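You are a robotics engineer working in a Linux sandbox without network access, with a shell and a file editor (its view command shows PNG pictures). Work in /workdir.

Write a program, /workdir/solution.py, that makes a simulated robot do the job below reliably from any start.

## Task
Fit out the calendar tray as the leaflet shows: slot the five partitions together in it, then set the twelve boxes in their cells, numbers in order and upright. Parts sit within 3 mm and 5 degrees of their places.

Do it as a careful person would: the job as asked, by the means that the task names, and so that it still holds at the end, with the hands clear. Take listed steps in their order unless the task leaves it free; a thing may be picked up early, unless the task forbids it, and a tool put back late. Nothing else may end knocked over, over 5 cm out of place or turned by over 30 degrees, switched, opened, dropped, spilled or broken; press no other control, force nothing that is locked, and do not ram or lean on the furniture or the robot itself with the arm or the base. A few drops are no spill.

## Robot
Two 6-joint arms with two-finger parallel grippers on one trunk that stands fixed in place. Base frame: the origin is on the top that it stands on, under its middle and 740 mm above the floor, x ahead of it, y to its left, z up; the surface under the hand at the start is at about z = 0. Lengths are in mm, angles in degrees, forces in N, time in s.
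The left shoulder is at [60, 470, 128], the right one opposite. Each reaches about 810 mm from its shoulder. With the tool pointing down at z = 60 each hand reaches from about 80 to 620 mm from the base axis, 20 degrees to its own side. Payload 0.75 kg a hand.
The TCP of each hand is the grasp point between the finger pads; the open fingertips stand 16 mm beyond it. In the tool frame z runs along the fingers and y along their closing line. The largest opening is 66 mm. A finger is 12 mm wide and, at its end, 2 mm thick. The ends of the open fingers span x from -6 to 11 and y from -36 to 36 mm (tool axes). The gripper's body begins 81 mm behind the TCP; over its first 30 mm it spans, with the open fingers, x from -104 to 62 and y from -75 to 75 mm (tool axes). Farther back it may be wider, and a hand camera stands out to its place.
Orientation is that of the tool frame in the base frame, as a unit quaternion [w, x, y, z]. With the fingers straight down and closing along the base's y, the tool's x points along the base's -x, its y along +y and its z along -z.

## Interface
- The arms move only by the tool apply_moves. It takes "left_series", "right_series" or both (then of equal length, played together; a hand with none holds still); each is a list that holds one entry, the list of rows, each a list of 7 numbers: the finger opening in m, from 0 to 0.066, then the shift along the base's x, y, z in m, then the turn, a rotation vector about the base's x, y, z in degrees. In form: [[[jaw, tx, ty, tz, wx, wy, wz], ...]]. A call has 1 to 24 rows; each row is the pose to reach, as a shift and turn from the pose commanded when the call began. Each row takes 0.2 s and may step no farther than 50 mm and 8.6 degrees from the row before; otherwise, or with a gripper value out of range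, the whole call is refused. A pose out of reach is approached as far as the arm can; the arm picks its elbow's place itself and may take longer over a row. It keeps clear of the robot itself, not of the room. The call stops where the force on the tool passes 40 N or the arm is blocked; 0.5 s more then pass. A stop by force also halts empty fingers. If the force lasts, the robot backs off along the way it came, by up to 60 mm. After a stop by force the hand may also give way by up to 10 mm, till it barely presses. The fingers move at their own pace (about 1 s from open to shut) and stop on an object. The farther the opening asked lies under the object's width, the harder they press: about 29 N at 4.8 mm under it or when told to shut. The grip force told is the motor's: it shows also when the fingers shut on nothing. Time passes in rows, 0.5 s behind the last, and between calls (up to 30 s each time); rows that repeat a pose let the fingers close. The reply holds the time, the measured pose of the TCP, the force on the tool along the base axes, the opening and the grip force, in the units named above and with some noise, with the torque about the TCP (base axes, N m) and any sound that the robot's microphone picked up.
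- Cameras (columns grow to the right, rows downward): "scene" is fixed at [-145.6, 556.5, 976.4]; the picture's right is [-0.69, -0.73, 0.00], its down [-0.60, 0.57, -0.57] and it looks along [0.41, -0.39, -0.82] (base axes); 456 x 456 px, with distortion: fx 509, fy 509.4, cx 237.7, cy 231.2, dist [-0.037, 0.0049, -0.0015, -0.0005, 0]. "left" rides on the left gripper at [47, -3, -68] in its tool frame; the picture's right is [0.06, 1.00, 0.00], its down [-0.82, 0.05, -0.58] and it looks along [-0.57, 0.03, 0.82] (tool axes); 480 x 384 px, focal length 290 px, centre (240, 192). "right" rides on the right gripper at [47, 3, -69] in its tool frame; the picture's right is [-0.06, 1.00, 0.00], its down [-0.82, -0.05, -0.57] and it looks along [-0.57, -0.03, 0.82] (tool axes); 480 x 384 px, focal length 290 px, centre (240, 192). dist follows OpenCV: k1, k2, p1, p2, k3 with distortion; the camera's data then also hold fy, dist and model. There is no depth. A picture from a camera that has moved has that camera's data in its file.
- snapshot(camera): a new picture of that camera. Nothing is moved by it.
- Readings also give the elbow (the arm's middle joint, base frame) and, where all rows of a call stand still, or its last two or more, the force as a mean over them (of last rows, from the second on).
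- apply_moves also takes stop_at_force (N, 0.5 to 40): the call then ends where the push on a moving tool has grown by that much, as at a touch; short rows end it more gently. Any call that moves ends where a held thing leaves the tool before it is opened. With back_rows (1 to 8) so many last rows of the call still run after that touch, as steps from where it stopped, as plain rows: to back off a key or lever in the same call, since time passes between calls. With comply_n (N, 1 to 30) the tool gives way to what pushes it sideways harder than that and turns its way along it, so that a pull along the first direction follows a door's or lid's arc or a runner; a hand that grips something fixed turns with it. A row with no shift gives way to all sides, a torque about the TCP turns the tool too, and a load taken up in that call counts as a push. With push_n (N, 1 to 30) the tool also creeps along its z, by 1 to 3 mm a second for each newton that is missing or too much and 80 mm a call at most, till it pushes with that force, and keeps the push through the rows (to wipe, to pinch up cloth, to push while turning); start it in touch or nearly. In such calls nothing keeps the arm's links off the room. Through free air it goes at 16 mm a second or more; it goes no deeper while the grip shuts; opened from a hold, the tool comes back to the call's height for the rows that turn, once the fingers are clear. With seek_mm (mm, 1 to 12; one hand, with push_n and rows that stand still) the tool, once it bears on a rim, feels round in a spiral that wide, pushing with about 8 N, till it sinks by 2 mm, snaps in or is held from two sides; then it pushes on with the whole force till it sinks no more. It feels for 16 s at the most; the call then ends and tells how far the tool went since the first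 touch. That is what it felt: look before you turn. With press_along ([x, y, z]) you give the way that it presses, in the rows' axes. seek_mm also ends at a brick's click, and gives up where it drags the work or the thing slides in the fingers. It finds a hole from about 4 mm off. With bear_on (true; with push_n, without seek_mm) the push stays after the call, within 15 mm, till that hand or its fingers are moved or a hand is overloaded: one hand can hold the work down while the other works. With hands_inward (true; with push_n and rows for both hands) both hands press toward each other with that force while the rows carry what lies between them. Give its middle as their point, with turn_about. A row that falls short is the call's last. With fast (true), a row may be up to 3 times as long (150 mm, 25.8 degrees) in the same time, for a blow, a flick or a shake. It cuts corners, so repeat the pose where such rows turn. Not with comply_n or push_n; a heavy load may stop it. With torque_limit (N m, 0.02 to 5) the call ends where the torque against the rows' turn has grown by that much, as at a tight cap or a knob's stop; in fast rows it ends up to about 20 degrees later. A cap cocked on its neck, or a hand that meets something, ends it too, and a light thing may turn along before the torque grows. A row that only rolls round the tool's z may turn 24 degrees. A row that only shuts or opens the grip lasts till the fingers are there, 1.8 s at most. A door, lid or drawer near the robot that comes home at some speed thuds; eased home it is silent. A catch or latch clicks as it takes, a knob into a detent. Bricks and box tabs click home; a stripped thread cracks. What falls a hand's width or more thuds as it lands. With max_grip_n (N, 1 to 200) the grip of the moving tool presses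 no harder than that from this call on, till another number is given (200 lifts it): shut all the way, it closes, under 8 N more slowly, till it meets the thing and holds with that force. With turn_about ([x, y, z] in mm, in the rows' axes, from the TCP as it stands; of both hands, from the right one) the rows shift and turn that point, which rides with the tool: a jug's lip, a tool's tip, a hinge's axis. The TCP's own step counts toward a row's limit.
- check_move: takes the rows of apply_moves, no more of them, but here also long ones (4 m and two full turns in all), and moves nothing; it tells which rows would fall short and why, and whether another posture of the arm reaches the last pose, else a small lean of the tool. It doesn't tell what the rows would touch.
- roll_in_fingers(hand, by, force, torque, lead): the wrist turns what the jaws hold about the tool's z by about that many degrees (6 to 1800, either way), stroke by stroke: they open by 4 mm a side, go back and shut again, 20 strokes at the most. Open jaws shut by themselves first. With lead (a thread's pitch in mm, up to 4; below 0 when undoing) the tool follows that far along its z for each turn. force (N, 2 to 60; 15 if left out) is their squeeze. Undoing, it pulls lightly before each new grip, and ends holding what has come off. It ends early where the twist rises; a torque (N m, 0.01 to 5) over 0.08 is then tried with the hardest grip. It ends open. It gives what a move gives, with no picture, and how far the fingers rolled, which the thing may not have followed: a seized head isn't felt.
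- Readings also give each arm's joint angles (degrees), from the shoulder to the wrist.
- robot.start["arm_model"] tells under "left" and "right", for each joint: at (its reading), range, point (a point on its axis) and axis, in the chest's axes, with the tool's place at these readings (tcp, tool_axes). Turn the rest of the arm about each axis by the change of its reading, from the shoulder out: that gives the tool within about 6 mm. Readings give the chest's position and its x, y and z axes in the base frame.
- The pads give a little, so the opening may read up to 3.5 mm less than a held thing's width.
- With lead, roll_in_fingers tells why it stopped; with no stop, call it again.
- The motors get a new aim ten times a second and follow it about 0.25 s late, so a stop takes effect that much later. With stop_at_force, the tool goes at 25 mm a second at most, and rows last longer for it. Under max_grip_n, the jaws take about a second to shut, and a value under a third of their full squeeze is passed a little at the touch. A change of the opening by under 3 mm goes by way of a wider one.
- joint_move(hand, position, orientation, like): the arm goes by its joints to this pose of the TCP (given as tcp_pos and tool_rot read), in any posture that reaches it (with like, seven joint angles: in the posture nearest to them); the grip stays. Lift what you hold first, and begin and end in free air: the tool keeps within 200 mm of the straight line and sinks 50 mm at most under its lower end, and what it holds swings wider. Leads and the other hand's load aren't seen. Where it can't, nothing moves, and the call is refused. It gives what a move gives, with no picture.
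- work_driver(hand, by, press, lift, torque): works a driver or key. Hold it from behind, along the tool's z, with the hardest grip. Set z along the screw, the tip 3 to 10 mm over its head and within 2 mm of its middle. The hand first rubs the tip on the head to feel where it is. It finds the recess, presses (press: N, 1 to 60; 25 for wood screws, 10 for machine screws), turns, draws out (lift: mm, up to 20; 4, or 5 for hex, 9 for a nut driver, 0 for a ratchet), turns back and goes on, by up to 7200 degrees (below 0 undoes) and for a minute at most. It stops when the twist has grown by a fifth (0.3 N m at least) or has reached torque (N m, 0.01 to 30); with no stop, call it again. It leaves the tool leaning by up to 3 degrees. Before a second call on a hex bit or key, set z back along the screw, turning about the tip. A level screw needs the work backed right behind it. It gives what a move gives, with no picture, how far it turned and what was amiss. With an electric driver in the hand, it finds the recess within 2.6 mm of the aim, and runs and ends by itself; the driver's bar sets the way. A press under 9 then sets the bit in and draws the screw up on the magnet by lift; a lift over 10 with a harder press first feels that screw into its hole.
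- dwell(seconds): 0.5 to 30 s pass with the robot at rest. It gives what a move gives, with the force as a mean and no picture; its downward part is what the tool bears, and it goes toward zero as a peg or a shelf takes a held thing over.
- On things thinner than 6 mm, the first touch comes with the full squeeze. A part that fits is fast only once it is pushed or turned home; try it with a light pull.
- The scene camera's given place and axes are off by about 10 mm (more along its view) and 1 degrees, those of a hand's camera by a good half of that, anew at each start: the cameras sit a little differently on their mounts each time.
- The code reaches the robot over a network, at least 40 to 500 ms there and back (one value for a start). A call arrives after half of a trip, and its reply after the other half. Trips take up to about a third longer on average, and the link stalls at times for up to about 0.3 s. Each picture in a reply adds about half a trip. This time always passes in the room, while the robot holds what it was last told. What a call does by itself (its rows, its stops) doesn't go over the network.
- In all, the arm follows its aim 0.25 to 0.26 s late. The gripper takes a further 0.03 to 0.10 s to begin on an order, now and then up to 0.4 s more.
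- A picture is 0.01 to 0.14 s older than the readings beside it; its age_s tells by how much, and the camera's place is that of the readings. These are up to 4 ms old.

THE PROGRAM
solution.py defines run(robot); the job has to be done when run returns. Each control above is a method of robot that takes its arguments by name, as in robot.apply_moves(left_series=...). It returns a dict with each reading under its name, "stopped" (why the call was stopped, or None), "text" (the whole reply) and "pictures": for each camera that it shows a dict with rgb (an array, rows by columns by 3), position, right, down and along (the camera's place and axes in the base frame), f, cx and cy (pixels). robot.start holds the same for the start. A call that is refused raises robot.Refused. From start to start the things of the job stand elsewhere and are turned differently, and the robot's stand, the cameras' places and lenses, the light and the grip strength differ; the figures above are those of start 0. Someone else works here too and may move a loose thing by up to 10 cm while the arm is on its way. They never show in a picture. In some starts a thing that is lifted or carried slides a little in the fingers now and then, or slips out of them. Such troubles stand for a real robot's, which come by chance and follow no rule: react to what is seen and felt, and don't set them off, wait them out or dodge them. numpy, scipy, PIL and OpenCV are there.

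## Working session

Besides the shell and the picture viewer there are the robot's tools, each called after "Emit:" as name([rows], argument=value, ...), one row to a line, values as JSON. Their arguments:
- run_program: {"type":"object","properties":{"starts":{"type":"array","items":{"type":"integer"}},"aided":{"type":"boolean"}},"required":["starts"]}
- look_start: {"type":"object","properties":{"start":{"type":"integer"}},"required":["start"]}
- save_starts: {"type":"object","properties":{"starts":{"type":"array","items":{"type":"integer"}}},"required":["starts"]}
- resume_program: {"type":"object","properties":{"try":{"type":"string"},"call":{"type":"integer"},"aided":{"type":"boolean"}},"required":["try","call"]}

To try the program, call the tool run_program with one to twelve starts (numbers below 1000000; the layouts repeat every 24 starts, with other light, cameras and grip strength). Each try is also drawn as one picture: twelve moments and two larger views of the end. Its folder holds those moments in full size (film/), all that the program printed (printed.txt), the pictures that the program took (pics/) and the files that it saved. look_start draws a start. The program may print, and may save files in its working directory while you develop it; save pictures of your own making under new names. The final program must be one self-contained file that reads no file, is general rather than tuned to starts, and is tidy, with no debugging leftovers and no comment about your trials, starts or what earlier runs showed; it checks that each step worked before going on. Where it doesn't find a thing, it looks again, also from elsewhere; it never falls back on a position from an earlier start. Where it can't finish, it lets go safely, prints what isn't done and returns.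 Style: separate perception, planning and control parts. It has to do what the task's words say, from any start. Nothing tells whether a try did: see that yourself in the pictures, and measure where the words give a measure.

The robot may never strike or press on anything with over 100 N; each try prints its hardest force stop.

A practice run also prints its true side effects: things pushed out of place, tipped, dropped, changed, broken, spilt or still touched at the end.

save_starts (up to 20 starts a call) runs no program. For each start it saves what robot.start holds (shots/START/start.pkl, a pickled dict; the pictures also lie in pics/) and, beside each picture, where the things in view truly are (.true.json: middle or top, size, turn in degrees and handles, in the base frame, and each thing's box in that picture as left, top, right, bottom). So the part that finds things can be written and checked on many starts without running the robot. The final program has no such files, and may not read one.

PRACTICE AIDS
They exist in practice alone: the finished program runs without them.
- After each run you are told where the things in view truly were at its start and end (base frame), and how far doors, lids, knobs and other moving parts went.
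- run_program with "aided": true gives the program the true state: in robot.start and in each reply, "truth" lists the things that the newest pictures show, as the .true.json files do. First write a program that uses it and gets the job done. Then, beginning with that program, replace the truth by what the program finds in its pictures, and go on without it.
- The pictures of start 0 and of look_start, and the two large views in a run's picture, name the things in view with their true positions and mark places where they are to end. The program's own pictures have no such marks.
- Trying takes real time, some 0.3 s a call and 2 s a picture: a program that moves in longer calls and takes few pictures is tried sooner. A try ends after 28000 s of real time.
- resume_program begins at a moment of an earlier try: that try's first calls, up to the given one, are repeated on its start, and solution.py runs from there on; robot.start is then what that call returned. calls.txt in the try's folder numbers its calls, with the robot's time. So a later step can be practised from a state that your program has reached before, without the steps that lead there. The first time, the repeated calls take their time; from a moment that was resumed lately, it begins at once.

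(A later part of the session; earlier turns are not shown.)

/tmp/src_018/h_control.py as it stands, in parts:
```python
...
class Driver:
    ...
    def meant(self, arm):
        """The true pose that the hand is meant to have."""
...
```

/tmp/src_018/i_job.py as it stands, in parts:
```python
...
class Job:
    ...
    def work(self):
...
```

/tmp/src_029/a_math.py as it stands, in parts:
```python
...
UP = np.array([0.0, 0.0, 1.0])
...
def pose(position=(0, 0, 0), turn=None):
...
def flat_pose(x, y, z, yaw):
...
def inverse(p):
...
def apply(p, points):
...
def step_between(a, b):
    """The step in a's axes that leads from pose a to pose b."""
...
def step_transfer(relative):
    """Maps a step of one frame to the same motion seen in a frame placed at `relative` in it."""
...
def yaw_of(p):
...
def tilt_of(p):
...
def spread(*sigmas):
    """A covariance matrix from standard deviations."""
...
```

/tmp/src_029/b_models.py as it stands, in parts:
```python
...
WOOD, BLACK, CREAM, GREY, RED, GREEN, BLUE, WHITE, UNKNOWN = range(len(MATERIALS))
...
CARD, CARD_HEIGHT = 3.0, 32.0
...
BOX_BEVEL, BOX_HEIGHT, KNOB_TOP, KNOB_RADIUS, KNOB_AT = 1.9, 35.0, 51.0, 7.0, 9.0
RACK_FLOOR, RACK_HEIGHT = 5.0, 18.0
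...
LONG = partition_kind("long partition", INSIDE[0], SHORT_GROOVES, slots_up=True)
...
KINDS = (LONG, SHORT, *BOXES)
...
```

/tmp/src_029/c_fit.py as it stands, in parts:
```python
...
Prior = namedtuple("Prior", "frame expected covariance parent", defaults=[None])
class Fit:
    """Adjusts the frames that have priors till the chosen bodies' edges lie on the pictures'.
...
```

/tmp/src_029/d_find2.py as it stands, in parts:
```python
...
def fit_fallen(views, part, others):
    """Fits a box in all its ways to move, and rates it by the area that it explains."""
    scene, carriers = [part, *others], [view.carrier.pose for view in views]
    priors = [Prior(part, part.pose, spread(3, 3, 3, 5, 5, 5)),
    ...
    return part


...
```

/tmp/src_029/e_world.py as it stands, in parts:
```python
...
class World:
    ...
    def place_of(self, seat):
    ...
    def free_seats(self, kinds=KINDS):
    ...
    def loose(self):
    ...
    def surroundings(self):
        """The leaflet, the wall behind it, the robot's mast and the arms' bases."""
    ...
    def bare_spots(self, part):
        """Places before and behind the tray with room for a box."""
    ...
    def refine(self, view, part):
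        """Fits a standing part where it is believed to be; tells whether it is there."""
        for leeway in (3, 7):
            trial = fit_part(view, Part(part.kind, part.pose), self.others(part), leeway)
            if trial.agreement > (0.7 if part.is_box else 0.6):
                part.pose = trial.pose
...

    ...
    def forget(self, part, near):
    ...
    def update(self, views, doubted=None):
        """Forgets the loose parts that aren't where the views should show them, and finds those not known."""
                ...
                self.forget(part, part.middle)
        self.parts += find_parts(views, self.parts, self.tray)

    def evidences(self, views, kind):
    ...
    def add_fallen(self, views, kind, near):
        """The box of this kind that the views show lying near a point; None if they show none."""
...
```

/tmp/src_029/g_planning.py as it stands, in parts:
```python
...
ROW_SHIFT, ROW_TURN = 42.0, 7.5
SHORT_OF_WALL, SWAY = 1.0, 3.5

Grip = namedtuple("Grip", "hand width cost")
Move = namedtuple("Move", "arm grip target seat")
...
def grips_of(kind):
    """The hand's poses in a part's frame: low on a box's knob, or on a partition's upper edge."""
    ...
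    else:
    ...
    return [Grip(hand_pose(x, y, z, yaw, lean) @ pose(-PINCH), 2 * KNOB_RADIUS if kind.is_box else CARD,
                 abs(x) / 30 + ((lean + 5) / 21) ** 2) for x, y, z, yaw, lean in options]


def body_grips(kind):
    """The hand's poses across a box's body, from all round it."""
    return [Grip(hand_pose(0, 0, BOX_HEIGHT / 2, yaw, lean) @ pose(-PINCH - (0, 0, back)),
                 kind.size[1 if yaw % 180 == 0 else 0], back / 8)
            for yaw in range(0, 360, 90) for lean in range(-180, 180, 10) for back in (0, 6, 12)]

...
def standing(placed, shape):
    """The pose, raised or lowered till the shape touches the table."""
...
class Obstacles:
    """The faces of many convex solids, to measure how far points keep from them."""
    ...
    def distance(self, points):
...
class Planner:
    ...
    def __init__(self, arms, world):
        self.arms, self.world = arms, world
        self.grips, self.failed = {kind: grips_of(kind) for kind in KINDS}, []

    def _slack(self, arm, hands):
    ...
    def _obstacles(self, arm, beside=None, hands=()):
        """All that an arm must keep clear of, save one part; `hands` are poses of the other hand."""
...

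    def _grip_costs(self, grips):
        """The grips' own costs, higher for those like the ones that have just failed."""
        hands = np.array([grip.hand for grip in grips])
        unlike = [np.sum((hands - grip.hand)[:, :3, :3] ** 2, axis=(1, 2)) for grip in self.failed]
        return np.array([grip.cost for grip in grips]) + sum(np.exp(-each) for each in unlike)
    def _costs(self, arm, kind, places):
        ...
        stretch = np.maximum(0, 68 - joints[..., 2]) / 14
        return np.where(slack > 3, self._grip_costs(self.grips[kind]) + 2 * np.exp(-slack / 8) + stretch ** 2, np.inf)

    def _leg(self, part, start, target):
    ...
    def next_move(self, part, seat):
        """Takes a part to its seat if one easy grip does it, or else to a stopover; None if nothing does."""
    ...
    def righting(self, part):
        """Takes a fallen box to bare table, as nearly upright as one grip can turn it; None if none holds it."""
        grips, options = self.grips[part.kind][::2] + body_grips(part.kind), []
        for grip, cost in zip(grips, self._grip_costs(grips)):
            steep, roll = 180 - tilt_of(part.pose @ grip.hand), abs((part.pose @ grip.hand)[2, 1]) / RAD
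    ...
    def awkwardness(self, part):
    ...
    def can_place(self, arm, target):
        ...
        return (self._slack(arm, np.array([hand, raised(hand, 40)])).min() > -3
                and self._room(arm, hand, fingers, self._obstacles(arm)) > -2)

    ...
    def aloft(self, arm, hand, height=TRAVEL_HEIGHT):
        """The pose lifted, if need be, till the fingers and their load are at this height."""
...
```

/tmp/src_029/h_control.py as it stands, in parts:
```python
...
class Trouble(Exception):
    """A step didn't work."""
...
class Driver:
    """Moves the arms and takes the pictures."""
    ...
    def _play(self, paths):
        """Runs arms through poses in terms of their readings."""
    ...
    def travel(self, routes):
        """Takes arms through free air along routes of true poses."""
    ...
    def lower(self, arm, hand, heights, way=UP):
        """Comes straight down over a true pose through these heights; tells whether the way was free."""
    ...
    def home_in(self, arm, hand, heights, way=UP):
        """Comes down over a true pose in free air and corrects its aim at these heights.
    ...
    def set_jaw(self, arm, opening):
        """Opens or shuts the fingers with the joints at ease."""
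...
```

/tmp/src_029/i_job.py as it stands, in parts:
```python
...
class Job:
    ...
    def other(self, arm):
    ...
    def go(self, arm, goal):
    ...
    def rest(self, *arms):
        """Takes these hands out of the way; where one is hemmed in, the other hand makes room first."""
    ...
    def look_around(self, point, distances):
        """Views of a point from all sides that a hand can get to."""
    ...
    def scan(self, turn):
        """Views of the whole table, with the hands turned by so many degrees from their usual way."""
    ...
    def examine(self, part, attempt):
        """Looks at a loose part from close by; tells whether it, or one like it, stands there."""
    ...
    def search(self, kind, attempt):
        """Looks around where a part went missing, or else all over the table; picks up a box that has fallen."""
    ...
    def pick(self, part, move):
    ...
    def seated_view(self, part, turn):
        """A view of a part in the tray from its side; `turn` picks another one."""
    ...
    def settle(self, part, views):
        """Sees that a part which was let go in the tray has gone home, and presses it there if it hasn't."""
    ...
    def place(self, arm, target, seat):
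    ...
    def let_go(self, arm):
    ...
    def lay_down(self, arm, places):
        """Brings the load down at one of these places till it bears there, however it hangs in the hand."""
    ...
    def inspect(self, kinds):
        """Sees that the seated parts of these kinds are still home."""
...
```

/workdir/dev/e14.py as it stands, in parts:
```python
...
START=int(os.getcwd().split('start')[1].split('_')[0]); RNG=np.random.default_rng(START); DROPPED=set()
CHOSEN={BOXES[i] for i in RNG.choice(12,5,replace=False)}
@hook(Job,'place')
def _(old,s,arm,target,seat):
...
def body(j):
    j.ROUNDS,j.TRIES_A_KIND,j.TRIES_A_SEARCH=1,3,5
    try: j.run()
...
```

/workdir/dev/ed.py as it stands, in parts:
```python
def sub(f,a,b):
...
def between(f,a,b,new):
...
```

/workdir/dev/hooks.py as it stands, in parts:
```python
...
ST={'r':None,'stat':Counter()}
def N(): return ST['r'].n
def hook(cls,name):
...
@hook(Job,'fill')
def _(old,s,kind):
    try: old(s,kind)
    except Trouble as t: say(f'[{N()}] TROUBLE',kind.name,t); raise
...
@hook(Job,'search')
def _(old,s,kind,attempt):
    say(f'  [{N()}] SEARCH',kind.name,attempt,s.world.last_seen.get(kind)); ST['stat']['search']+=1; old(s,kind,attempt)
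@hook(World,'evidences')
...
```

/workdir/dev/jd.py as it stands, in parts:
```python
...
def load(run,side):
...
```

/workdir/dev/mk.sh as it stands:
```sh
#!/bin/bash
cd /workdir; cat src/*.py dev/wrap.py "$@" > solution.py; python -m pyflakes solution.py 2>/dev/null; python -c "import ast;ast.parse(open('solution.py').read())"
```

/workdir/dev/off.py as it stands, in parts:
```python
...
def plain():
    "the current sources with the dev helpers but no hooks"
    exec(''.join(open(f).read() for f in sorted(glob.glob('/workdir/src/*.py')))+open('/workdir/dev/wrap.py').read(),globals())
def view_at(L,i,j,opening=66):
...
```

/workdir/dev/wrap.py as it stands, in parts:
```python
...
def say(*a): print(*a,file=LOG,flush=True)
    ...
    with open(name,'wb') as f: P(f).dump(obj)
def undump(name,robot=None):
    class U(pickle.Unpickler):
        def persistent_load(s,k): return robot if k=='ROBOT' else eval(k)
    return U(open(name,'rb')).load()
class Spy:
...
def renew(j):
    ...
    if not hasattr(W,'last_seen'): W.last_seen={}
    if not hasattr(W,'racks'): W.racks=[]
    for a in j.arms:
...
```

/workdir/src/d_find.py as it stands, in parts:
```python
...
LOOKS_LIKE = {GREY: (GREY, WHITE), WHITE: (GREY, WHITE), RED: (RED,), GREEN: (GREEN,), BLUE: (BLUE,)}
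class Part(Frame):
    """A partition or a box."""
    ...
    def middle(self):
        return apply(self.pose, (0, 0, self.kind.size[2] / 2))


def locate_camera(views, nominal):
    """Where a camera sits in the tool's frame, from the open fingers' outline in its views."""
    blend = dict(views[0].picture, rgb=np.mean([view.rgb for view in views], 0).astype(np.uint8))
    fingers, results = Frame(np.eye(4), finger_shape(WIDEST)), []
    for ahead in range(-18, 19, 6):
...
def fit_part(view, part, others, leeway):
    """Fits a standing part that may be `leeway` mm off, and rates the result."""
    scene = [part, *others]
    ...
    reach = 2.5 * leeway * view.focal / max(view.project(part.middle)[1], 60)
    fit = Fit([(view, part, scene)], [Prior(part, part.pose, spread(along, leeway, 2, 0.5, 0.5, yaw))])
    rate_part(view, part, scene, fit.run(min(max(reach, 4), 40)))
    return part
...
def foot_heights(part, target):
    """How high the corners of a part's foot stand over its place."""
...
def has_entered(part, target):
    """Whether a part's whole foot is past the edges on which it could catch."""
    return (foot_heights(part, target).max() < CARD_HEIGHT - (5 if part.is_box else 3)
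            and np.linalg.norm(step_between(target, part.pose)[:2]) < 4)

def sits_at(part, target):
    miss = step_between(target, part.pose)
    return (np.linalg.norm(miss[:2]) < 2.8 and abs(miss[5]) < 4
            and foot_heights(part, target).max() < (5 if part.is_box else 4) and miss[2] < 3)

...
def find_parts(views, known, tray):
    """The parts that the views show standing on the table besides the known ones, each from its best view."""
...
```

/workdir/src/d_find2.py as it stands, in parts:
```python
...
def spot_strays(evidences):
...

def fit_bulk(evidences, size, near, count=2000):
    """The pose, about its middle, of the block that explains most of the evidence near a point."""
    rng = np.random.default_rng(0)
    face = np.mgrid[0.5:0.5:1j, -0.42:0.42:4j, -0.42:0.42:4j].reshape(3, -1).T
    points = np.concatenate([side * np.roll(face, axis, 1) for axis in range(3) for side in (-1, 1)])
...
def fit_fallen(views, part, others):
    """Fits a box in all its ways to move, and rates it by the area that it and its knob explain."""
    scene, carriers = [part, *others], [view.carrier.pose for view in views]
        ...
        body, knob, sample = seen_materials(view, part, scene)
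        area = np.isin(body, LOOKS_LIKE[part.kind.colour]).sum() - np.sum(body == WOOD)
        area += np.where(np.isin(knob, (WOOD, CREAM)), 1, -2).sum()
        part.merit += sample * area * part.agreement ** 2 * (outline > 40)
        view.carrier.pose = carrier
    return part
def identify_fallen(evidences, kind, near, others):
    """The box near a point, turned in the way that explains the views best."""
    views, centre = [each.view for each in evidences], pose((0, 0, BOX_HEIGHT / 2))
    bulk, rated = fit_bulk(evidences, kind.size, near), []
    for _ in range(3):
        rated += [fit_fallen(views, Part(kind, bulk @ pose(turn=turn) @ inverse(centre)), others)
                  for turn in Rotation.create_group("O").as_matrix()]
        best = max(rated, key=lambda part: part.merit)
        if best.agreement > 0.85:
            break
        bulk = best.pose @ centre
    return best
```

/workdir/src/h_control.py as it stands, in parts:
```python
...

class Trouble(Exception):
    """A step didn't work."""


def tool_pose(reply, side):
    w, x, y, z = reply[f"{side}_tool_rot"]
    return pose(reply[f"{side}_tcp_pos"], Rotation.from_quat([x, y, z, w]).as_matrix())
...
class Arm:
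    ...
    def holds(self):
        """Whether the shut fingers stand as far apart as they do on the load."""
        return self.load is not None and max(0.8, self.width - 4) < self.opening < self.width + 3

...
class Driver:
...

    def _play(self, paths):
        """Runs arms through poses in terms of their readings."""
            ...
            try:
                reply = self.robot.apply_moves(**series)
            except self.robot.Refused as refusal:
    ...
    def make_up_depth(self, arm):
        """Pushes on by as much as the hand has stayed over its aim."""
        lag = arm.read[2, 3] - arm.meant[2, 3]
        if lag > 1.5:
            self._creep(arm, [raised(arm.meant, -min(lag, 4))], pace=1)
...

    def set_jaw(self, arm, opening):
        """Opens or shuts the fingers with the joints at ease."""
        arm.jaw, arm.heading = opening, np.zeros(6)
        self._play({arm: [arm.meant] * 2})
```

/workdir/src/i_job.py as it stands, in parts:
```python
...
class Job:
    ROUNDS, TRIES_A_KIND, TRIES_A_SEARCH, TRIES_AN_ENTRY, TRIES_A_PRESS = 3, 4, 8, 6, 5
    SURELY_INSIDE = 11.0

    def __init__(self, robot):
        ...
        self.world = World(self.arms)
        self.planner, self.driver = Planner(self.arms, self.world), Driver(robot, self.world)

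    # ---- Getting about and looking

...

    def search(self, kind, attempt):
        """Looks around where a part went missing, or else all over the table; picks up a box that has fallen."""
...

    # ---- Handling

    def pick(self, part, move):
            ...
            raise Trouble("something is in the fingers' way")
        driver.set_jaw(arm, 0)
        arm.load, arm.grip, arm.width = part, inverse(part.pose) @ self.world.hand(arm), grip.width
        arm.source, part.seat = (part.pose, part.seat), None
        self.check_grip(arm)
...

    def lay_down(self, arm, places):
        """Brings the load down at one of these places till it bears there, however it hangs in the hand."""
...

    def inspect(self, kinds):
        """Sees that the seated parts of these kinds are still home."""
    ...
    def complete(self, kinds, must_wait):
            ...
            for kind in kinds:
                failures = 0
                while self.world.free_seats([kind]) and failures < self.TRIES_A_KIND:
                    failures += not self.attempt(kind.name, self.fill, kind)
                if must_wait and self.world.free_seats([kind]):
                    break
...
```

```bash
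cd /workdir; cat > /tmp/p6.py <<'E'
exec(open('/workdir/dev/ed.py').read())
# perception
sub('src/d_find2.py',"""        area = np.isin(body, LOOKS_LIKE[part.kind.colour]).sum() - np.sum(body == WOOD)
        area += np.where(np.isin(knob, (WOOD, CREAM)), 1, -2).sum()
        part.merit += sample * area * part.agreement ** 2 * (outline > 40)
""","""        wrong = 1.5 * np.sum(body == WOOD) + 2 * np.isin(knob, (WOOD, CREAM), invert=True).sum()
        area = sample * (np.isin(body, LOOKS_LIKE[part.kind.colour]).sum() - wrong)
        part.merit += area * part.agreement ** 2 * (outline > 40)
""")
sub('src/d_find2.py',"the area that it and its knob explain","the area that it explains")
sub('src/d_find.py',"""        return apply(self.pose, (0, 0, self.kind.size[2] / 2))
""","""        return apply(self.pose, (0, 0, self.kind.size[2] / 2))

    @property
    def has_fallen(self):
        \"\"\"Whether it is a loose box that doesn't stand upright on the table.\"\"\"
        return self.is_box and not self.seat and (tilt_of(self.pose) > 8 or self.pose[2, 3] > 7)
""")
sub('src/d_find.py','''    """Fits a standing part that may be `leeway` mm off, and rates the result."""''','''    """Fits a part that may have been shifted over the table by `leeway` mm, and rates the result."""''')
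sub('src/d_find.py',"""    fit = Fit([(view, part, scene)], [Prior(part, part.pose, spread(along, leeway, 2, 0.5, 0.5, yaw))])
""","""    transfer = step_transfer(inverse(flat_pose(*part.pose[:3, 3], yaw_of(part.pose))) @ part.pose)
    shifting = transfer @ spread(along, leeway, 2, 0.5, 0.5, yaw) @ transfer.T
    fit = Fit([(view, part, scene)], [Prior(part, part.pose, shifting)])
""")
sub('src/e_world.py','''"""Fits a standing part where it is believed to be;''','''"""Fits a loose part where it is believed to be;''')
sub('src/e_world.py',"if trial.agreement > (0.7 if part.is_box else 0.6):","if trial.agreement > (0.55 if part.has_fallen else 0.7 if part.is_box else 0.6):")
sub('src/e_world.py',"""        self.parts += find_parts(views, self.parts, self.tray)
""","""        fixed = Obstacles(self.surroundings())
        self.parts += [part for part in find_parts(views, self.parts, self.tray) if fixed.distance(part.middle[None]) > 12]
""")
# planning
sub('src/g_planning.py','Grip = namedtuple("Grip", "hand width cost")','Grip = namedtuple("Grip", "hand width force cost")')
sub('src/g_planning.py',"SHORT_OF_WALL, SWAY = 1.0, 3.5\n","SHORT_OF_WALL, SWAY = 1.0, 3.5\nFULL_SQUEEZE, GENTLE_SQUEEZE = 200, 9\n")
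sub('src/g_planning.py',"""                 abs(x) / 30 + ((lean""","""                 FULL_SQUEEZE, abs(x) / 30 + ((lean""")
sub('src/g_planning.py',"else 0], back / 8)","else 0], GENTLE_SQUEEZE, back / 8)")
sub('src/g_planning.py',"across a box's body, from all round it.","across a box's body, from all round it. Its card would give under a full squeeze.")
sub('src/g_planning.py',"""        self.grips, self.failed = {kind: grips_of(kind) for kind in KINDS}, []
""","""        self.grips, self.failed = {kind: grips_of(kind) for kind in KINDS}, {kind: [] for kind in KINDS}
""")
sub('src/g_planning.py',"def _grip_costs(self, grips):","def _grip_costs(self, kind, grips):")
sub('src/g_planning.py',"for grip in self.failed]","for grip in self.failed[kind]]")
sub('src/g_planning.py',"""        return np.where(slack > 3, self._grip_costs(self.grips[kind]) + 2 * np.exp(-slack / 8) + stretch ** 2, np.inf)
""","""        costs = self._grip_costs(kind, self.grips[kind]) + 2 * np.exp(-slack / 8) + stretch ** 2
        return np.where(slack > 3, costs, np.inf)
""")
sub('src/g_planning.py',"self._grip_costs(grips)):","self._grip_costs(part.kind, grips)):")
sub('src/g_planning.py',"fingers, self._obstacles(arm)) > -2)","fingers, self._obstacles(arm), floor=RACK_HEIGHT) > -2)")
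# control
sub('src/h_control.py',"max(0.8, self.width - 4) < self.opening","0.8 * self.width - 1.5 < self.opening")
sub('src/h_control.py',"def _play(self, paths):","def _play(self, paths, **limits):")
sub('src/h_control.py',"apply_moves(**series)","apply_moves(**series, **limits)")
sub('src/h_control.py',"""        \"\"\"Pushes on by as much as the hand has stayed over its aim.\"\"\"
        lag = arm.read[2, 3] - arm.meant[2, 3]
        if lag > 1.5:""","""        \"\"\"Pushes on by as much as the hand has stayed over its aim, unless it is plainly blocked.\"\"\"
        lag = arm.read[2, 3] - arm.meant[2, 3]
        if 1.5 < lag < self.BLOCKED_LAG:""")
sub('src/h_control.py',"""    def set_jaw(self, arm, opening):
        \"\"\"Opens or shuts the fingers with the joints at ease.\"\"\"
        arm.jaw, arm.heading = opening, np.zeros(6)
        self._play({arm: [arm.meant] * 2})""","""    def set_jaw(self, arm, opening, force=FULL_SQUEEZE):
        \"\"\"Opens or shuts the fingers with the joints at ease; a gentle squeeze takes longer.\"\"\"
        arm.jaw, arm.heading = opening, np.zeros(6)
        self._play({arm: [arm.meant] * (2 if force == FULL_SQUEEZE else 7)}, max_grip_n=force)""")
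sub('src/h_control.py',"""class Trouble(Exception):
    \"\"\"A step didn't work.\"\"\"
""","""class Trouble(Exception):
    \"\"\"A step didn't work.\"\"\"


Source = namedtuple("Source", "pose seat hand")
""")
# job
sub('src/i_job.py',"    ROUNDS, TRIES_A_KIND, TRIES_A_SEARCH, TRIES_AN_ENTRY, TRIES_A_PRESS = 3, 4, 8, 6, 5\n",
 "    ROUNDS, SPARE_TRIES, TRIES_A_SEARCH, TRIES_AN_ENTRY, TRIES_A_PRESS = 3, 5, 8, 6, 5\n    SCAN_TURNS = (15, -15, 30, -30, 0)\n")
sub('src/i_job.py',"Driver(robot, self.world)\n","Driver(robot, self.world)\n        self.scans_left = {kind: list(self.SCAN_TURNS) for kind in KINDS}\n")
between('src/i_job.py','    def search(self','    # ---- Handling','''    def search(self, kind):
        """Looks around where a part went missing, or else all over the table; gives a box that lies awry."""
        world = self.world
        if kind in world.last_seen:
            views = self.look_around(world.last_seen.pop(kind), (320, 270, 220))
        elif self.scans_left[kind]:
            views = self.scan(self.scans_left[kind].pop(0))
        else:
            raise Trouble("it isn't to be seen anywhere")
        world.update(views)
        if kind.is_box and not any(part.kind is kind for part in world.loose()):
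            for point in itertools.islice(spot_strays(world.evidences(views, kind)), 3):
                with contextlib.suppress(Trouble):
                    part = world.add_fallen(self.look_around(point, (200, 250, 310)), kind, point)
                    if part:
                        return part
        return None

    def find(self, kind):
        """A loose part of this kind that has just been seen from close by."""
        world, examined = self.world, []
        for part in world.loose():
            if part.kind is kind and part.has_fallen:
                world.forget(part, part.middle)
        for attempt in range(self.TRIES_A_SEARCH):
            alike = [part for part in world.loose() if part.kind.colour == kind.colour and part not in examined
                     and not part.has_fallen and self.planner.awkwardness(part) < np.inf]
            part = min(alike, key=lambda part: (part.kind is not kind, self.planner.awkwardness(part)), default=None)
            if part is None or part.kind is not kind and kind in world.last_seen:
                part = self.search(kind)
                if part:
                    return part
            else:
                examined.append(part)
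                if self.examine(part, attempt) and part.kind is kind:
                    return part
        raise Trouble("it isn't to be seen")

''')
sub('src/i_job.py',"        driver.set_jaw(arm, 0)\n","        driver.set_jaw(arm, 0, grip.force)\n")
sub('src/i_job.py',"arm.source, part.seat = (part.pose, part.seat), None","arm.source, part.seat = Source(part.pose, part.seat, self.world.hand(arm)), None")
between('src/i_job.py','    def lay_down(self','    def inspect(self','''    def lay_down(self, arm, hands):
        """Lowers the hand to one of these poses till its load bears there, however it hangs, and lets go."""
        for hand in hands:
            route = self.planner.route(arm, self.planner.aloft(arm, hand))
            if route:
                self.driver.travel({arm: route})
                self.driver.home_in(arm, hand, (60, 45))
                self.driver.lower(arm, hand, range(30, -5, -8))
                self.world.forget(arm.load, (hand @ inverse(arm.grip))[:3, 3])
                self.let_go(arm)
                return
        raise Trouble("there is no room to put it down")

    def put_back(self, arm):
        """Takes the load back to where it stood, by sight or else as it was lifted; failing that, to bare table."""
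        source = arm.source
        self.rest(self.other(arm))
        if tilt_of(source.pose) < 5:
            with contextlib.suppress(Trouble):
                self.place(arm, source.pose, source.seat)
        if arm.holds:
            held = standing(self.world.hand(arm) @ inverse(arm.grip), arm.load.shape)
            hands = [pose((x, y, held[2, 3]), held[:3, :3]) @ arm.grip for x, y in self.world.bare_spots(arm.load)]
            self.lay_down(arm, hands if source.seat else [source.hand, *hands])

    def free_hands(self):
        """After a trouble, puts away what the hands still hold, and opens those that have lost their load."""
        for arm in self.arms:
            if arm.holds:
                self.put_back(arm)
            if arm.load:
                if arm.load.is_box:
                    self.world.forget(arm.load, self.world.hand(arm)[:3, 3])
                arm.load.pose = arm.source.pose
                self.let_go(arm)

    # ---- The steps

    def stand_up(self, part):
        """Takes a box that lies awry to bare table, and turns it upright or part of the way there."""
        move = self.planner.righting(part) if part.is_box else None
        if move is None:
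            raise Trouble("no hand can take it to its place")
        self.planner.failed[part.kind].append(move.grip)
        self.pick(part, move)
        self.lay_down(move.arm, [move.target @ move.arm.grip])
        self.planner.failed[part.kind].clear()

    def fill(self, kind):
        """Brings a part of this kind to the farthest of its free seats, which leaves the nearer ones as stopovers.

        A box that no grip takes there is stood up instead, for the next try.
        """
        part = self.find(kind)
        seat = max(self.world.free_seats([kind]),
                   key=lambda seat: np.linalg.norm(self.world.place_of(seat)[:2, 3] - part.pose[:2, 3]))
        if has_entered(part, self.world.place_of(seat)):
            views, part.seat = [self.seated_view(part, 0)], seat
            self.settle(part, views)
        while part.seat is not seat:
            move = self.planner.next_move(part, seat) if tilt_of(part.pose) < 45 else None
            if move is None:
                self.stand_up(part)
                return
            self.planner.failed[kind].append(move.grip)
            self.pick(part, move)
            self.place(move.arm, move.target, move.seat)
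            self.planner.failed[kind].clear()

''')
sub('src/i_job.py',"""                failures = 0
                while self.world.free_seats([kind]) and failures < self.TRIES_A_KIND:
                    failures += not self.attempt(kind.name, self.fill, kind)
""","""                for _ in range(len(self.world.free_seats([kind])) + self.SPARE_TRIES):
                    if self.world.free_seats([kind]):
                        self.attempt(kind.name, self.fill, kind)
""")
sub('src/d_find.py',"""    return (foot_heights(part, target).max() < CARD_HEIGHT - (5 if part.is_box else 3)
            and np.linalg.norm(step_between(target, part.pose)[:2]) < 4)""","""    miss = step_between(target, part.pose)
    return (foot_heights(part, target).max() < CARD_HEIGHT - (5 if part.is_box else 3)
            and np.linalg.norm(miss[:2]) < 4 and np.linalg.norm(miss[3:]) < 25)""")
sub('dev/hooks.py',"""def _(old,s,kind,attempt):
    say(f'  [{N()}] SEARCH',kind.name,attempt,s.world.last_seen.get(kind)); ST['stat']['search']+=1; old(s,kind,attempt)""","""def _(old,s,kind):
    say(f'  [{N()}] SEARCH',kind.name,s.world.last_seen.get(kind)); ST['stat']['search']+=1; return old(s,kind)""")
sub('dev/e14.py',"j.ROUNDS,j.TRIES_A_KIND,j.TRIES_A_SEARCH=1,3,5","j.ROUNDS=1")
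sub('dev/wrap.py',"    if not hasattr(W,'racks')","    j.scans_left={k:list(j.SCAN_TURNS) for k in KINDS}\n    if not hasattr(W,'racks')")
sub('dev/wrap.py',"""        def persistent_load(s,k): return robot if k=='ROBOT' else eval(k)
""","""        def persistent_load(s,k): return robot if k=='ROBOT' else Old if k=='Grip' else eval(k)
""")
sub('dev/wrap.py',"def undump(","class Old:\n    def __new__(c,*a): return object.__new__(c)\ndef undump(")
E
python /tmp/p6.py && OMP_NUM_THREADS=1 OPENBLAS_NUM_THREADS=1 python dev/t46.py '029_start200/fallen*.pkl' '029_start202/fallen5*.pkl' '029_start203/fallen[489]*.pkl'
```

```text
200 1011 box 8 [257. -26.  69.] 89 3 a 0.96 m 7722 | ([259, -24, 69], 88.0, 4) 6s
200 1037 box 8 [257. -26.  69.] 89 3 a 0.96 m 7728 | ([259, -24, 69], 88.0, 4) 5s
200 1081 box 8 [153. 116.  21.] 14 91 a 0.82 m 5116 | ([158, 119, 22], -151.0, 90) 17s
200 284 box 1 [295.  29.  68.] 177 0 a 0.88 m 7471 | ([297, 31, 68], 176.0, 0) 6s
200 328 box 1 [204. -93.  25.] 59 92 a 0.89 m 7968 | ([205, -91, 24], 59.0, 90) 5s
200 461 box 3 [368. -61.  54.] -89 30 a 0.92 m 9831 | ([370, -60, 54], -90.0, 30) 6s
200 504 box 3 [ 197. -116.   25.] 60 92 a 0.89 m 8280 | ([199, -114, 24], 60.0, 90) 5s
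200 635 box 5 [316.  51.  68.] -89 0 a 0.91 m 7282 | ([318, 52, 68], -90.0, 0) 6s
200 680 box 5 [202. -95.  20.] 147 93 a 0.65 m 3225 | ([205, -94, 22], 176.0, 90) 12s
200 703 box 5 [203. -95.  20.] -32 93 a 0.70 m 3748 | ([205, -94, 22], 176.0, 90) 12s
200 752 box 6 [325.  -6.  68.] -90 0 a 0.89 m 7721 | ([327, -4, 68], -90.0, 0) 6s
200 793 box 6 [ 210. -158.   27.] -51 74 a 0.91 m 9190 | ([211, -156, 27], -51.0, 73) 5s
200 832 box 6 [154. -68.  22.] -133 88 a 0.89 m 8171 | ([144, -55, 21], 46.0, 90) 6s
200 873 box 6 [205. 181.  21.] -60 91 a 0.96 m 10095 | ([209, 184, 21], -60.0, 90) 5s
202 544 box 4 [ 371. -155.   64.] -98 37 a 0.88 m 7587 | ([367, -157, 63], -98.0, 38) 6s
202 591 box 4 [ 191. -131.   25.] -17 91 a 0.94 m 9382 | ([189, -133, 22], 163.0, 90) 5s
203 442 box 4 [ 372. -163.   55.] -90 30 a 0.96 m 8859 | ([370, -164, 54], -90.0, 30) 5s
203 485 box 4 [ 192. -206.   25.] 60 91 a 0.88 m 7769 | ([190, -207, 24], 60.0, 90) 6s
203 856 box 12 [ 281. -161.   46.] -91 147 a 0.55 m 2548 | unseen 12s
203 867 box 12 [ 449. -242.   35.] -164 91 a 0.79 m 5552 | unseen 13s
203 912 box 12 [ 272. -167.   62.] -72 58 a 0.90 m 7673 | unseen 5s
```

```bash
cd /workdir; python - <<'E'
exec(open('dev/ed.py').read())
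sub('src/d_find2.py',"def fit_bulk(evidences, size, near, count=2000):","def fit_bulk(evidences, size, near, rng, count=2000):")
sub('src/d_find2.py',"    rng = np.random.default_rng(0)\n    face","    face")
between('src/d_find2.py','    views, centre = [each',None,'''    views, centre = [each.view for each in evidences], pose((0, 0, BOX_HEIGHT / 2))
    rng, best = np.random.default_rng(0), None
    for attempt in range(4):
        bulk = best.pose @ centre if attempt % 2 else fit_bulk(evidences, kind.size, near, rng)
        rated = [fit_fallen(views, Part(kind, bulk @ pose(turn=turn) @ inverse(centre)), others)
                 for turn in Rotation.create_group("O").as_matrix()]
        best = max([*rated, best or rated[0]], key=lambda part: part.merit)
        near = best.middle
        if best.agreement > 0.8:
            break
    return best
''')
E
OMP_NUM_THREADS=1 OPENBLAS_NUM_THREADS=1 python dev/t46.py '029_start200/fallen6*.pkl' '029_start203/fallen[38]*.pkl'; dev/mk.sh dev/hooks.py dev/e14.py; python dev/smoke.py
```

```text
200 635 box 5 [316.  51.  68.] -89 0 a 0.91 m 7282 | ([318, 52, 68], -90.0, 0) 6s
200 680 box 5 [202. -95.  20.] 147 93 a 0.65 m 3225 | ([205, -94, 22], 176.0, 90) 15s
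203 338 box 3 [ 448. -242.   29.] 68 91 a 0.96 m 9517 | ([447, -244, 27], -82.0, 90) 5s
203 372 box 3 [ 449. -241.   24.] -93 92 a 0.82 m 6425 | ([448, -244, 27], -84.0, 90) 6s
203 856 box 12 [ 272. -167.   62.] -71 57 a 0.90 m 7594 | unseen 13s
203 867 box 12 [ 449. -242.   35.] -164 91 a 0.79 m 5552 | unseen 17s
smoke: got to call 110
```

```bash
cd /workdir; cat >> dev/e14.py <<'E'
GIVEN_UP=set()
@hook(Job,'enter')
def _(old,s,arm,watchers,target):
    if not arm.load.is_box and arm.load.kind not in GIVEN_UP:
        GIVEN_UP.add(arm.load.kind); say(f'[{N()}] GIVEN UP',arm.load.kind.name); raise Trouble('given up on purpose')
    old(s,arm,watchers,target)
@hook(Job,'set_down')
def _(old,s,arm,target):
    if not arm.load.is_box and (START+(arm.load.kind is LONG))%2: say(f'[{N()}] BLIND'); raise Trouble('on purpose')
    old(s,arm,target)
E
sed -i 's/RNG.choice(12,5,/RNG.choice(12,6,/' dev/e14.py; dev/mk.sh dev/hooks.py dev/e14.py; python dev/smoke.py
```

```text
smoke: got to call 66
```

Emit:
run_program(starts=[204,205,206,207], aided=true)

```text
start 204: the program ran to its end; ended at 2017 s after 934 calls; force stops 0; side effects: none; picture: runs/030_start204/film.png
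truly, at the start (base frame, mm): long partition middle [479.0, 295.0, 21.0], turned -91.0 degrees; long partition middle [515.0, 294.0, 21.0], turned -91.0 degrees; short partition middle [399.0, -335.0, 21.0], turned -66.0 degrees; short partition middle [431.0, -320.0, 21.0], turned -66.0 degrees; short partition middle [464.0, -306.0, 21.0], turned -66.0 degrees; number one box middle [461.0, -485.0, 26.0], turned 45.0 degrees; number two box middle [343.0, 416.0, 26.0], turned 89.0 degrees; number three box middle [201.0, -334.0, 26.0], turned 26.0 degrees; number four box middle [315.0, -511.0, 26.0], turned -37.0 degrees; number five box middle [475.0, -29.0, 26.0], turned 6.0 degrees; number six box middle [83.0, -164.0, 26.0], turned -76.0 degrees; number seven box middle [110.0, 136.0, 26.0], turned -46.0 degrees; number eight box middle [191.0, 204.0, 26.0], turned -113.0 degrees; number nine box middle [127.0, -30.0, 26.0], turned 41.0 degrees; number ten box middle [336.0, 186.0, 26.0], turned -59.0 degrees; number eleven box middle [308.0, -300.0, 26.0], turned 10.0 degrees
truly, at the end (base frame, mm): long partition middle [348.0, -29.0, 26.0], turned 90.0 degrees; long partition middle [301.0, -29.0, 26.0], turned 90.0 degrees; short partition middle [325.0, -89.0, 26.0], turned -180.0 degrees; short partition middle [325.0, -29.0, 26.0], turned -180.0 degrees; short partition middle [325.0, 30.0, 26.0], turned -180.0 degrees; number one box middle [375.0, 54.0, 36.0], turned -90.0 degrees; number two box middle [375.0, 1.0, 36.0], turned -90.0 degrees; number three box middle [374.0, -58.0, 36.0], turned -90.0 degrees; number four box middle [374.0, -113.0, 36.0], turned -90.0 degrees; number five box middle [325.0, 54.0, 36.0], turned -90.0 degrees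; number six box middle [325.0, 1.0, 36.0], turned -90.0 degrees; number seven box middle [325.0, -59.0, 36.0], turned -90.0 degrees; number eight box middle [325.0, -113.0, 36.0], turned -90.0 degrees; number nine box middle [274.0, 55.0, 36.0], turned -90.0 degrees; number ten box middle [273.0, -4.0, 53.0], turned -5.0 degrees; number eleven box middle [274.0, -59.0, 36.0], turned -90.0 degrees
box 10: no hand can take it to its place
box 10: no hand can take it to its place
box 10: no hand can take it to its place
box 10: no hand can take it to its place
box 10: no hand can take it to its place
Not done: box 10.
free 1 calls 934 cpu 149 {'B0+': 10, 'B0-': 1, 'B1+': 1, 'P0+': 5, 'drops': 6, 'insp7': 1, 'insp8': 1, 'prints': 6, 'search': 11}

start 205: the program ran to its end; ended at 2275 s after 1054 calls; force stops 0; side effects: none; picture: runs/030_start205/film.png
truly, at the start (base frame, mm): long partition middle [427.0, 233.0, 21.0], turned -85.0 degrees; long partition middle [463.0, 236.0, 21.0], turned -85.0 degrees; short partition middle [437.0, -326.0, 21.0], turned -106.0 degrees; short partition middle [472.0, -337.0, 21.0], turned -106.0 degrees; short partition middle [506.0, -347.0, 21.0], turned -106.0 degrees; number one box middle [305.0, -503.0, 26.0], turned -122.0 degrees; number two box middle [260.0, 346.0, 26.0], turned -174.0 degrees; number three box middle [475.0, -88.0, 26.0], turned -127.0 degrees; number four box middle [178.0, -142.0, 26.0], turned -45.0 degrees; number five box middle [77.0, 106.0, 26.0], turned 66.0 degrees; number six box middle [252.0, -286.0, 26.0], turned -163.0 degrees; number seven box middle [279.0, 208.0, 26.0], turned 161.0 degrees; number eight box middle [465.0, 30.0, 26.0], turned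 37.0 degrees; number nine box middle [333.0, -337.0, 26.0], turned 58.0 degrees; number ten box middle [166.0, 342.0, 26.0], turned -156.0 degrees; number eleven box middle [119.0, -279.0, 26.0], turned 16.0 degrees
truly, at the end (base frame, mm): long partition middle [301.0, -31.0, 26.0], turned 90.0 degrees; long partition middle [348.0, -31.0, 26.0], turned 90.0 degrees; short partition middle [324.0, -90.0, 26.0], turned 180.0 degrees; short partition middle [324.0, 29.0, 26.0], turned 180.0 degrees; short partition middle [324.0, -31.0, 26.0], turned -180.0 degrees; number one box middle [374.0, 53.0, 36.0], turned -90.0 degrees; number two box middle [374.0, -1.0, 36.0], turned -90.0 degrees; number three box middle [374.0, -61.0, 36.0], turned -90.0 degrees; number four box middle [375.0, -114.0, 36.0], turned -90.0 degrees; number five box middle [323.0, 52.0, 36.0], turned -90.0 degrees; number six box middle [323.0, -2.0, 36.0], turned -90.0 degrees; number seven box middle [325.0, -60.0, 36.0], turned -90.0 degrees; number eight box middle [324.0, -115.0, 36.0], turned -90.0 degrees; number nine box middle [274.0, 53.0, 36.0], turned -90.0 degrees; number ten box middle [274.0, -2.0, 36.0], turned -90.0 degrees; number eleven box middle [273.0, -61.0, 36.0], turned -90.0 degrees
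box 3: there is no free way
The tray is fitted out.
free 0 calls 1054 cpu 116 {'B0+': 12, 'P0+': 5, 'drops': 6, 'insp9': 2, 'prints': 2, 'search': 12}

start 206: the program ran to its end; ended at 2036 s after 1014 calls; force stops 0; side effects: none; picture: runs/030_start206/film.png
truly, at the start (base frame, mm): long partition middle [405.0, 285.0, 21.0], turned -89.0 degrees; long partition middle [441.0, 286.0, 21.0], turned -89.0 degrees; short partition middle [424.0, -279.0, 21.0], turned -86.0 degrees; short partition middle [460.0, -276.0, 21.0], turned -86.0 degrees; short partition middle [496.0, -274.0, 21.0], turned -86.0 degrees; number one box middle [275.0, -496.0, 26.0], turned 71.0 degrees; number two box middle [172.0, 30.0, 26.0], turned 64.0 degrees; number three box middle [257.0, -240.0, 26.0], turned -109.0 degrees; number four box middle [506.0, -475.0, 26.0], turned 90.0 degrees; number five box middle [46.0, 153.0, 26.0], turned 127.0 degrees; number six box middle [178.0, -267.0, 26.0], turned -79.0 degrees; number seven box middle [266.0, 206.0, 26.0], turned -109.0 degrees; number eight box middle [468.0, 6.0, 26.0], turned -116.0 degrees; number nine box middle [265.0, -354.0, 26.0], turned 80.0 degrees; number ten box middle [73.0, 284.0, 26.0], turned -159.0 degrees; number eleven box middle [352.0, -369.0, 26.0], turned 5.0 degrees
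truly, at the end (base frame, mm): long partition middle [348.0, -29.0, 26.0], turned 90.0 degrees; long partition middle [301.0, -29.0, 26.0], turned 90.0 degrees; short partition middle [324.0, 30.0, 26.0], turned 180.0 degrees; short partition middle [324.0, -29.0, 26.0], turned -180.0 degrees; short partition middle [324.0, -88.0, 26.0], turned -180.0 degrees; number one box middle [375.0, 54.0, 36.0], turned -90.0 degrees; number two box middle [375.0, 1.0, 36.0], turned -90.0 degrees; number three box middle [374.0, -58.0, 36.0], turned -90.0 degrees; number four box middle [374.0, -112.0, 36.0], turned -90.0 degrees; number five box middle [324.0, 54.0, 36.0], turned -90.0 degrees; number six box middle [324.0, 0.0, 36.0], turned -91.0 degrees; number seven box middle [325.0, -59.0, 36.0], turned -90.0 degrees; number eight box middle [325.0, -112.0, 36.0], turned -89.0 degrees; number nine box middle [275.0, 54.0, 36.0], turned -90.0 degrees; number ten box middle [275.0, 1.0, 36.0], turned -90.0 degrees; number eleven box middle [275.0, -57.0, 36.0], turned -90.0 degrees
box 3: it isn't where it was
The tray is fitted out.
free 0 calls 1014 cpu 106 {'B0+': 12, 'P0+': 4, 'P0-': 1, 'P1+': 1, 'drops': 6, 'insp7': 1, 'insp9': 1, 'notthere': 2, 'pressb': 1, 'prints': 2, 'search': 10}

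start 207: the program ran to its end; ended at 2080 s after 1029 calls; force stops 0; side effects: none; picture: runs/030_start207/film.png
truly, at the start (base frame, mm): long partition middle [413.0, 360.0, 21.0], turned -101.0 degrees; long partition middle [449.0, 354.0, 21.0], turned -101.0 degrees; short partition middle [407.0, -222.0, 21.0], turned -76.0 degrees; short partition middle [442.0, -213.0, 21.0], turned -76.0 degrees; short partition middle [477.0, -204.0, 21.0], turned -76.0 degrees; number one box middle [93.0, -222.0, 26.0], turned 122.0 degrees; number two box middle [482.0, 128.0, 26.0], turned -84.0 degrees; number three box middle [270.0, -374.0, 26.0], turned 39.0 degrees; number four box middle [473.0, 41.0, 26.0], turned -47.0 degrees; number five box middle [131.0, 295.0, 26.0], turned 69.0 degrees; number six box middle [307.0, -192.0, 26.0], turned 22.0 degrees; number seven box middle [282.0, 363.0, 26.0], turned 48.0 degrees; number eight box middle [161.0, 87.0, 26.0], turned 20.0 degrees; number nine box middle [142.0, -2.0, 26.0], turned -157.0 degrees; number ten box middle [290.0, 460.0, 26.0], turned 124.0 degrees; number eleven box middle [364.0, -361.0, 26.0], turned -179.0 degrees
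truly, at the end (base frame, mm): long partition middle [348.0, 71.0, 26.0], turned 90.0 degrees; long partition middle [301.0, 71.0, 26.0], turned 90.0 degrees; short partition middle [324.0, 12.0, 26.0], turned -180.0 degrees; short partition middle [324.0, 130.0, 26.0], turned -180.0 degrees; short partition middle [324.0, 71.0, 26.0], turned 180.0 degrees; number one box middle [374.0, 155.0, 36.0], turned -91.0 degrees; number two box middle [374.0, 100.0, 36.0], turned -90.0 degrees; number three box middle [375.0, 42.0, 36.0], turned -90.0 degrees; number four box middle [373.0, -13.0, 36.0], turned -90.0 degrees; number five box middle [324.0, 154.0, 36.0], turned -90.0 degrees; number six box middle [324.0, 100.0, 36.0], turned -90.0 degrees; number seven box middle [324.0, 41.0, 36.0], turned -90.0 degrees; number eight box middle [324.0, -13.0, 36.0], turned -90.0 degrees; number nine box middle [274.0, 155.0, 36.0], turned -90.0 degrees; number ten box middle [275.0, 100.0, 36.0], turned -90.0 degrees; number eleven box middle [274.0, 42.0, 36.0], turned -90.0 degrees
box 6: it isn't where it was
The tray is fitted out.
free 0 calls 1029 cpu 104 {'B0+': 12, 'P0+': 7, 'drops': 6, 'insp6': 1, 'insp7': 1, 'notthere': 1, 'otherkind': 1, 'prints': 2, 'search': 10}
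```

```bash
cd /workdir; cat > dev/drops.sh <<'E'
for d in "$@"; do echo "--- $d"; grep -E 'DROPPED|FALLEN|TROUBLE|tilt [1-9][0-9]|STOPPED|heard: cr|GIVEN|BLIND|RIGHTING False' runs/$d/dev.txt | grep -v 'TROUBLE.*on purpose' | sed 's/  */ /g; s/near \[[^]]*\] //; s/ cpu.*//; s/from \[[^]]*\]//; s/grip \[[^]]*\]//; s/ at \[[^]]*\]//; s/\.[0-9][0-9]* / /g;s/\.[0-9]*\]/]/g' | cut -c1-130; done
E
bash dev/drops.sh 030_start20{4,5,6,7}
```

```text
--- 030_start204
[61] GIVEN UP long partition
[64] BLIND
[163] GIVEN UP short partition
[355] DROPPED box 3 true ([370, -60, 54], -90.0, 30)
 [380] FALLEN box 3 4 views -> True [372 -58 48] tilt 30 agree 0 merit 9218 true ([370, -60, 54], -90.0, 30)
== [380] box 3 right  -90 to [373 -58] seat  w 14 lean 35 tilt 30 -> 0
[455] DROPPED box 5 true ([316, 48, 63], -77.0, 41)
 [478] FALLEN box 5 4 views -> True [318 53 58] tilt 41 agree 0 merit 6239 true ([316, 48, 63], -77.0, 41)
== [478] box 5 left  -77 to [323 54] seat  w 14 lean 43 tilt 41 -> 0
[523] DROPPED box 6 true ([197, -66, 26], -84.0, 0)
[613] DROPPED box 8 true ([172, 56, 26], 140.0, 0)
[675] DROPPED box 9 true ([263, 21, 69], -71.0, 3)
 [697] FALLEN box 9 4 views -> True [261 21 60] tilt 3 agree 0 merit 7824 true ([263, 21, 69], -71.0, 3)
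[739] DROPPED box 10 true ([272, -13, 56], -9.0, 92)
 [763] FALLEN box 10 4 views -> True [271 -2 57 ] tilt 92 agree 0 merit 8842 true ([272, -13, 56], -9.0, 92)
 [763] RIGHTING False
[763] TROUBLE box 10 no hand can take it to its place
 [785] FALLEN box 10 4 views -> True [271 -2 58] tilt 93 agree 0 merit 6819 true ([272, -13, 56], -9.0, 92)
 [785] RIGHTING False
[785] TROUBLE box 10 no hand can take it to its place
 [810] FALLEN box 10 4 views -> True [270 -3 57] tilt 92 agree 0 merit 6915 true ([272, -13, 56], -9.0, 92)
 [810] RIGHTING False
[810] TROUBLE box 10 no hand can take it to its place
 [833] FALLEN box 10 4 views -> True [271 -3 57] tilt 92 agree 0 merit 8904 true ([272, -13, 56], -9.0, 92)
 [833] RIGHTING False
[833] TROUBLE box 10 no hand can take it to its place
 [855] FALLEN box 10 4 views -> True [271 -3 58] tilt 93 agree 0 merit 6743 true ([272, -13, 56], -9.0, 92)
 [855] RIGHTING False
[855] TROUBLE box 10 no hand can take it to its place
--- 030_start205
[61] GIVEN UP long partition
[155] GIVEN UP short partition
[160] BLIND
[371] DROPPED box 3 true ([469, -89, 24], -104.0, 90)
 [390] FALLEN box 3 3 views -> True [465 -86 24] tilt 92 agree 0 merit 7884 true ([469, -89, 24], -104.0, 90)
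== [390] box 3 right  76 to [ 178 -223] table  w 54 lean 12 tilt 92 -> 50
[390] TROUBLE box 3 there is no free way
 [406] FALLEN box 3 3 views -> True [465 -86 25] tilt 91 agree 0 merit 6874 true ([469, -89, 24], -104.0, 90)
== [406] box 3 right  -104 to [ 178 -223] table  w 54 lean 11 tilt 91 -> 50
[484] DROPPED box 4 true ([370, -113, 55], -90.0, 29)
 [509] FALLEN box 4 4 views -> True [ 378 -112 48] tilt 29 agree 0 merit 8587 true ([370, -113, 55], -90.0, 29)
== [509] box 4 right  -90 to [ 379 -113] seat  w 14 lean 33 tilt 29 -> 0
[555] DROPPED box 5 true ([199, 70, 22], 37.0, 90)
 [577] FALLEN box 5 4 views -> True [211 72 24 ] tilt 91 agree 0 merit 7858 true ([199, 70, 22], 37.0, 90)
== [577] box 5 left  -165 to [196 148] table  w 42 lean 31 tilt 91 -> 30
[722] DROPPED box 8 true ([201, -45, 26], -99.0, 0)
[814] DROPPED box 10 true ([295, 1, 70], -95.0, 7)
 [839] FALLEN box 10 4 views -> True [300 1 64] tilt 173 agree 0 merit 10293 true ([295, 1, 70], -95.0, 7)
== [839] box 10 right  86 to [ 203 -113] table  w 54 lean 23 tilt 173 -> 120
 [882] FALLEN box 10 4 views -> True [ 201 -113 26] tilt 91 agree 0 merit 9132 true ([204, -118, 24], 60.0, 90)
== [882] box 10 right  60 to [ 181 -130] table  w 54 lean 21 tilt 91 -> 28
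[961] DROPPED box 11 true ([254, -86, 69], -74.0, 4)
 [986] FALLEN box 11 4 views -> True [259 -85 60] tilt 3 agree 0 merit 9428 true ([254, -86, 69], -74.0, 4)
--- 030_start206
[61] GIVEN UP long partition
[64] BLIND
[218] GIVEN UP short partition
[411] TROUBLE box 3 it isn't where it was
[429] DROPPED box 3 true ([371, -60, 53], -90.0, 36)
 [454] FALLEN box 3 4 views -> True [378 -61 47] tilt 36 agree 0 merit 9676 true ([371, -60, 53], -90.0, 36)
== [454] box 3 right  -90 to [377 -59] seat  w 14 lean 36 tilt 36 -> 0
[496] DROPPED box 4 true ([449, -170, 25], -154.0, 90)
 [521] FALLEN box 4 4 views -> True [ 447 -163 28] tilt 91 agree 0 merit 7720 true ([449, -170, 25], -154.0, 90)
== [521] box 4 right  -160 to [ 196 -184 ] table  w 48 lean 22 tilt 91 -> 40
[669] DROPPED box 7 true ([278, 138, 24], 160.0, 97)
 [692] FALLEN box 7 4 views -> True [278 129 25] tilt 99 agree 0 merit 9232 true ([278, 138, 24], 160.0, 97)
== [692] box 7 left  160 to [195 100] table  w 54 lean 39 tilt 99 -> 30
[799] DROPPED box 9 true ([273, -1, 52], -90.0, 44)
 [823] FALLEN box 9 4 views -> True [281 -0 47] tilt 43 agree 0 merit 7387 true ([273, -1, 52], -90.0, 44)
== [823] box 9 left  -90 to [277 53] seat  w 14 lean 39 tilt 43 -> 0
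[865] DROPPED box 10 true ([189, 110, 26], -125.0, 0)
[954] DROPPED box 12 true unseen
 [981] FALLEN box 12 4 views -> True [ 278 -111 46 ] tilt 34 agree 0 merit 7273 true unseen
== [981] box 12 right  -90 to [ 277 -113] seat  w 14 lean 29 tilt 34 -> 0
--- 030_start207
[60] GIVEN UP long partition
[153] GIVEN UP short partition
[157] BLIND
[360] DROPPED box 1 true ([112, -136, 26], 49.0, 0)
[450] DROPPED box 3 true ([387, -102, 29], -63.0, 7)
[543] DROPPED box 5 true ([332, 157, 62], -71.0, 51)
 [566] FALLEN box 5 4 views -> True [323 153 57] tilt 52 agree 0 merit 5583 true ([332, 157, 62], -71.0, 51)
== [566] box 5 left  -71 to [179 171] table  w 14 lean 37 tilt 52 -> 0
[632] TROUBLE box 6 it isn't where it was
[770] DROPPED box 9 true ([281, 147, 63], -99.0, 42)
 [793] FALLEN box 9 4 views -> True [272 152 57] tilt 42 agree 0 merit 7124 true ([281, 147, 63], -99.0, 42)
== [793] box 9 left  -99 to [269 155 ] seat  w 14 lean 33 tilt 42 -> 0
[869] DROPPED box 11 true ([279, 34, 63], -95.0, 46)
 [893] FALLEN box 11 4 views -> True [269 39 57] tilt 46 agree 0 merit 8813 true ([279, 34, 63], -95.0, 46)
== [893] box 11 right  -94 to [ 130 -128] table  w 14 lean 31 tilt 46 -> 0
[971] DROPPED box 12 true unseen
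 [996] FALLEN box 12 4 views -> True [270 -11 47] tilt 32 agree 0 merit 8091 true unseen
== [996] box 12 right  -89 to [270 -11 ] seat  w 14 lean 35 tilt 32 -> 0
```

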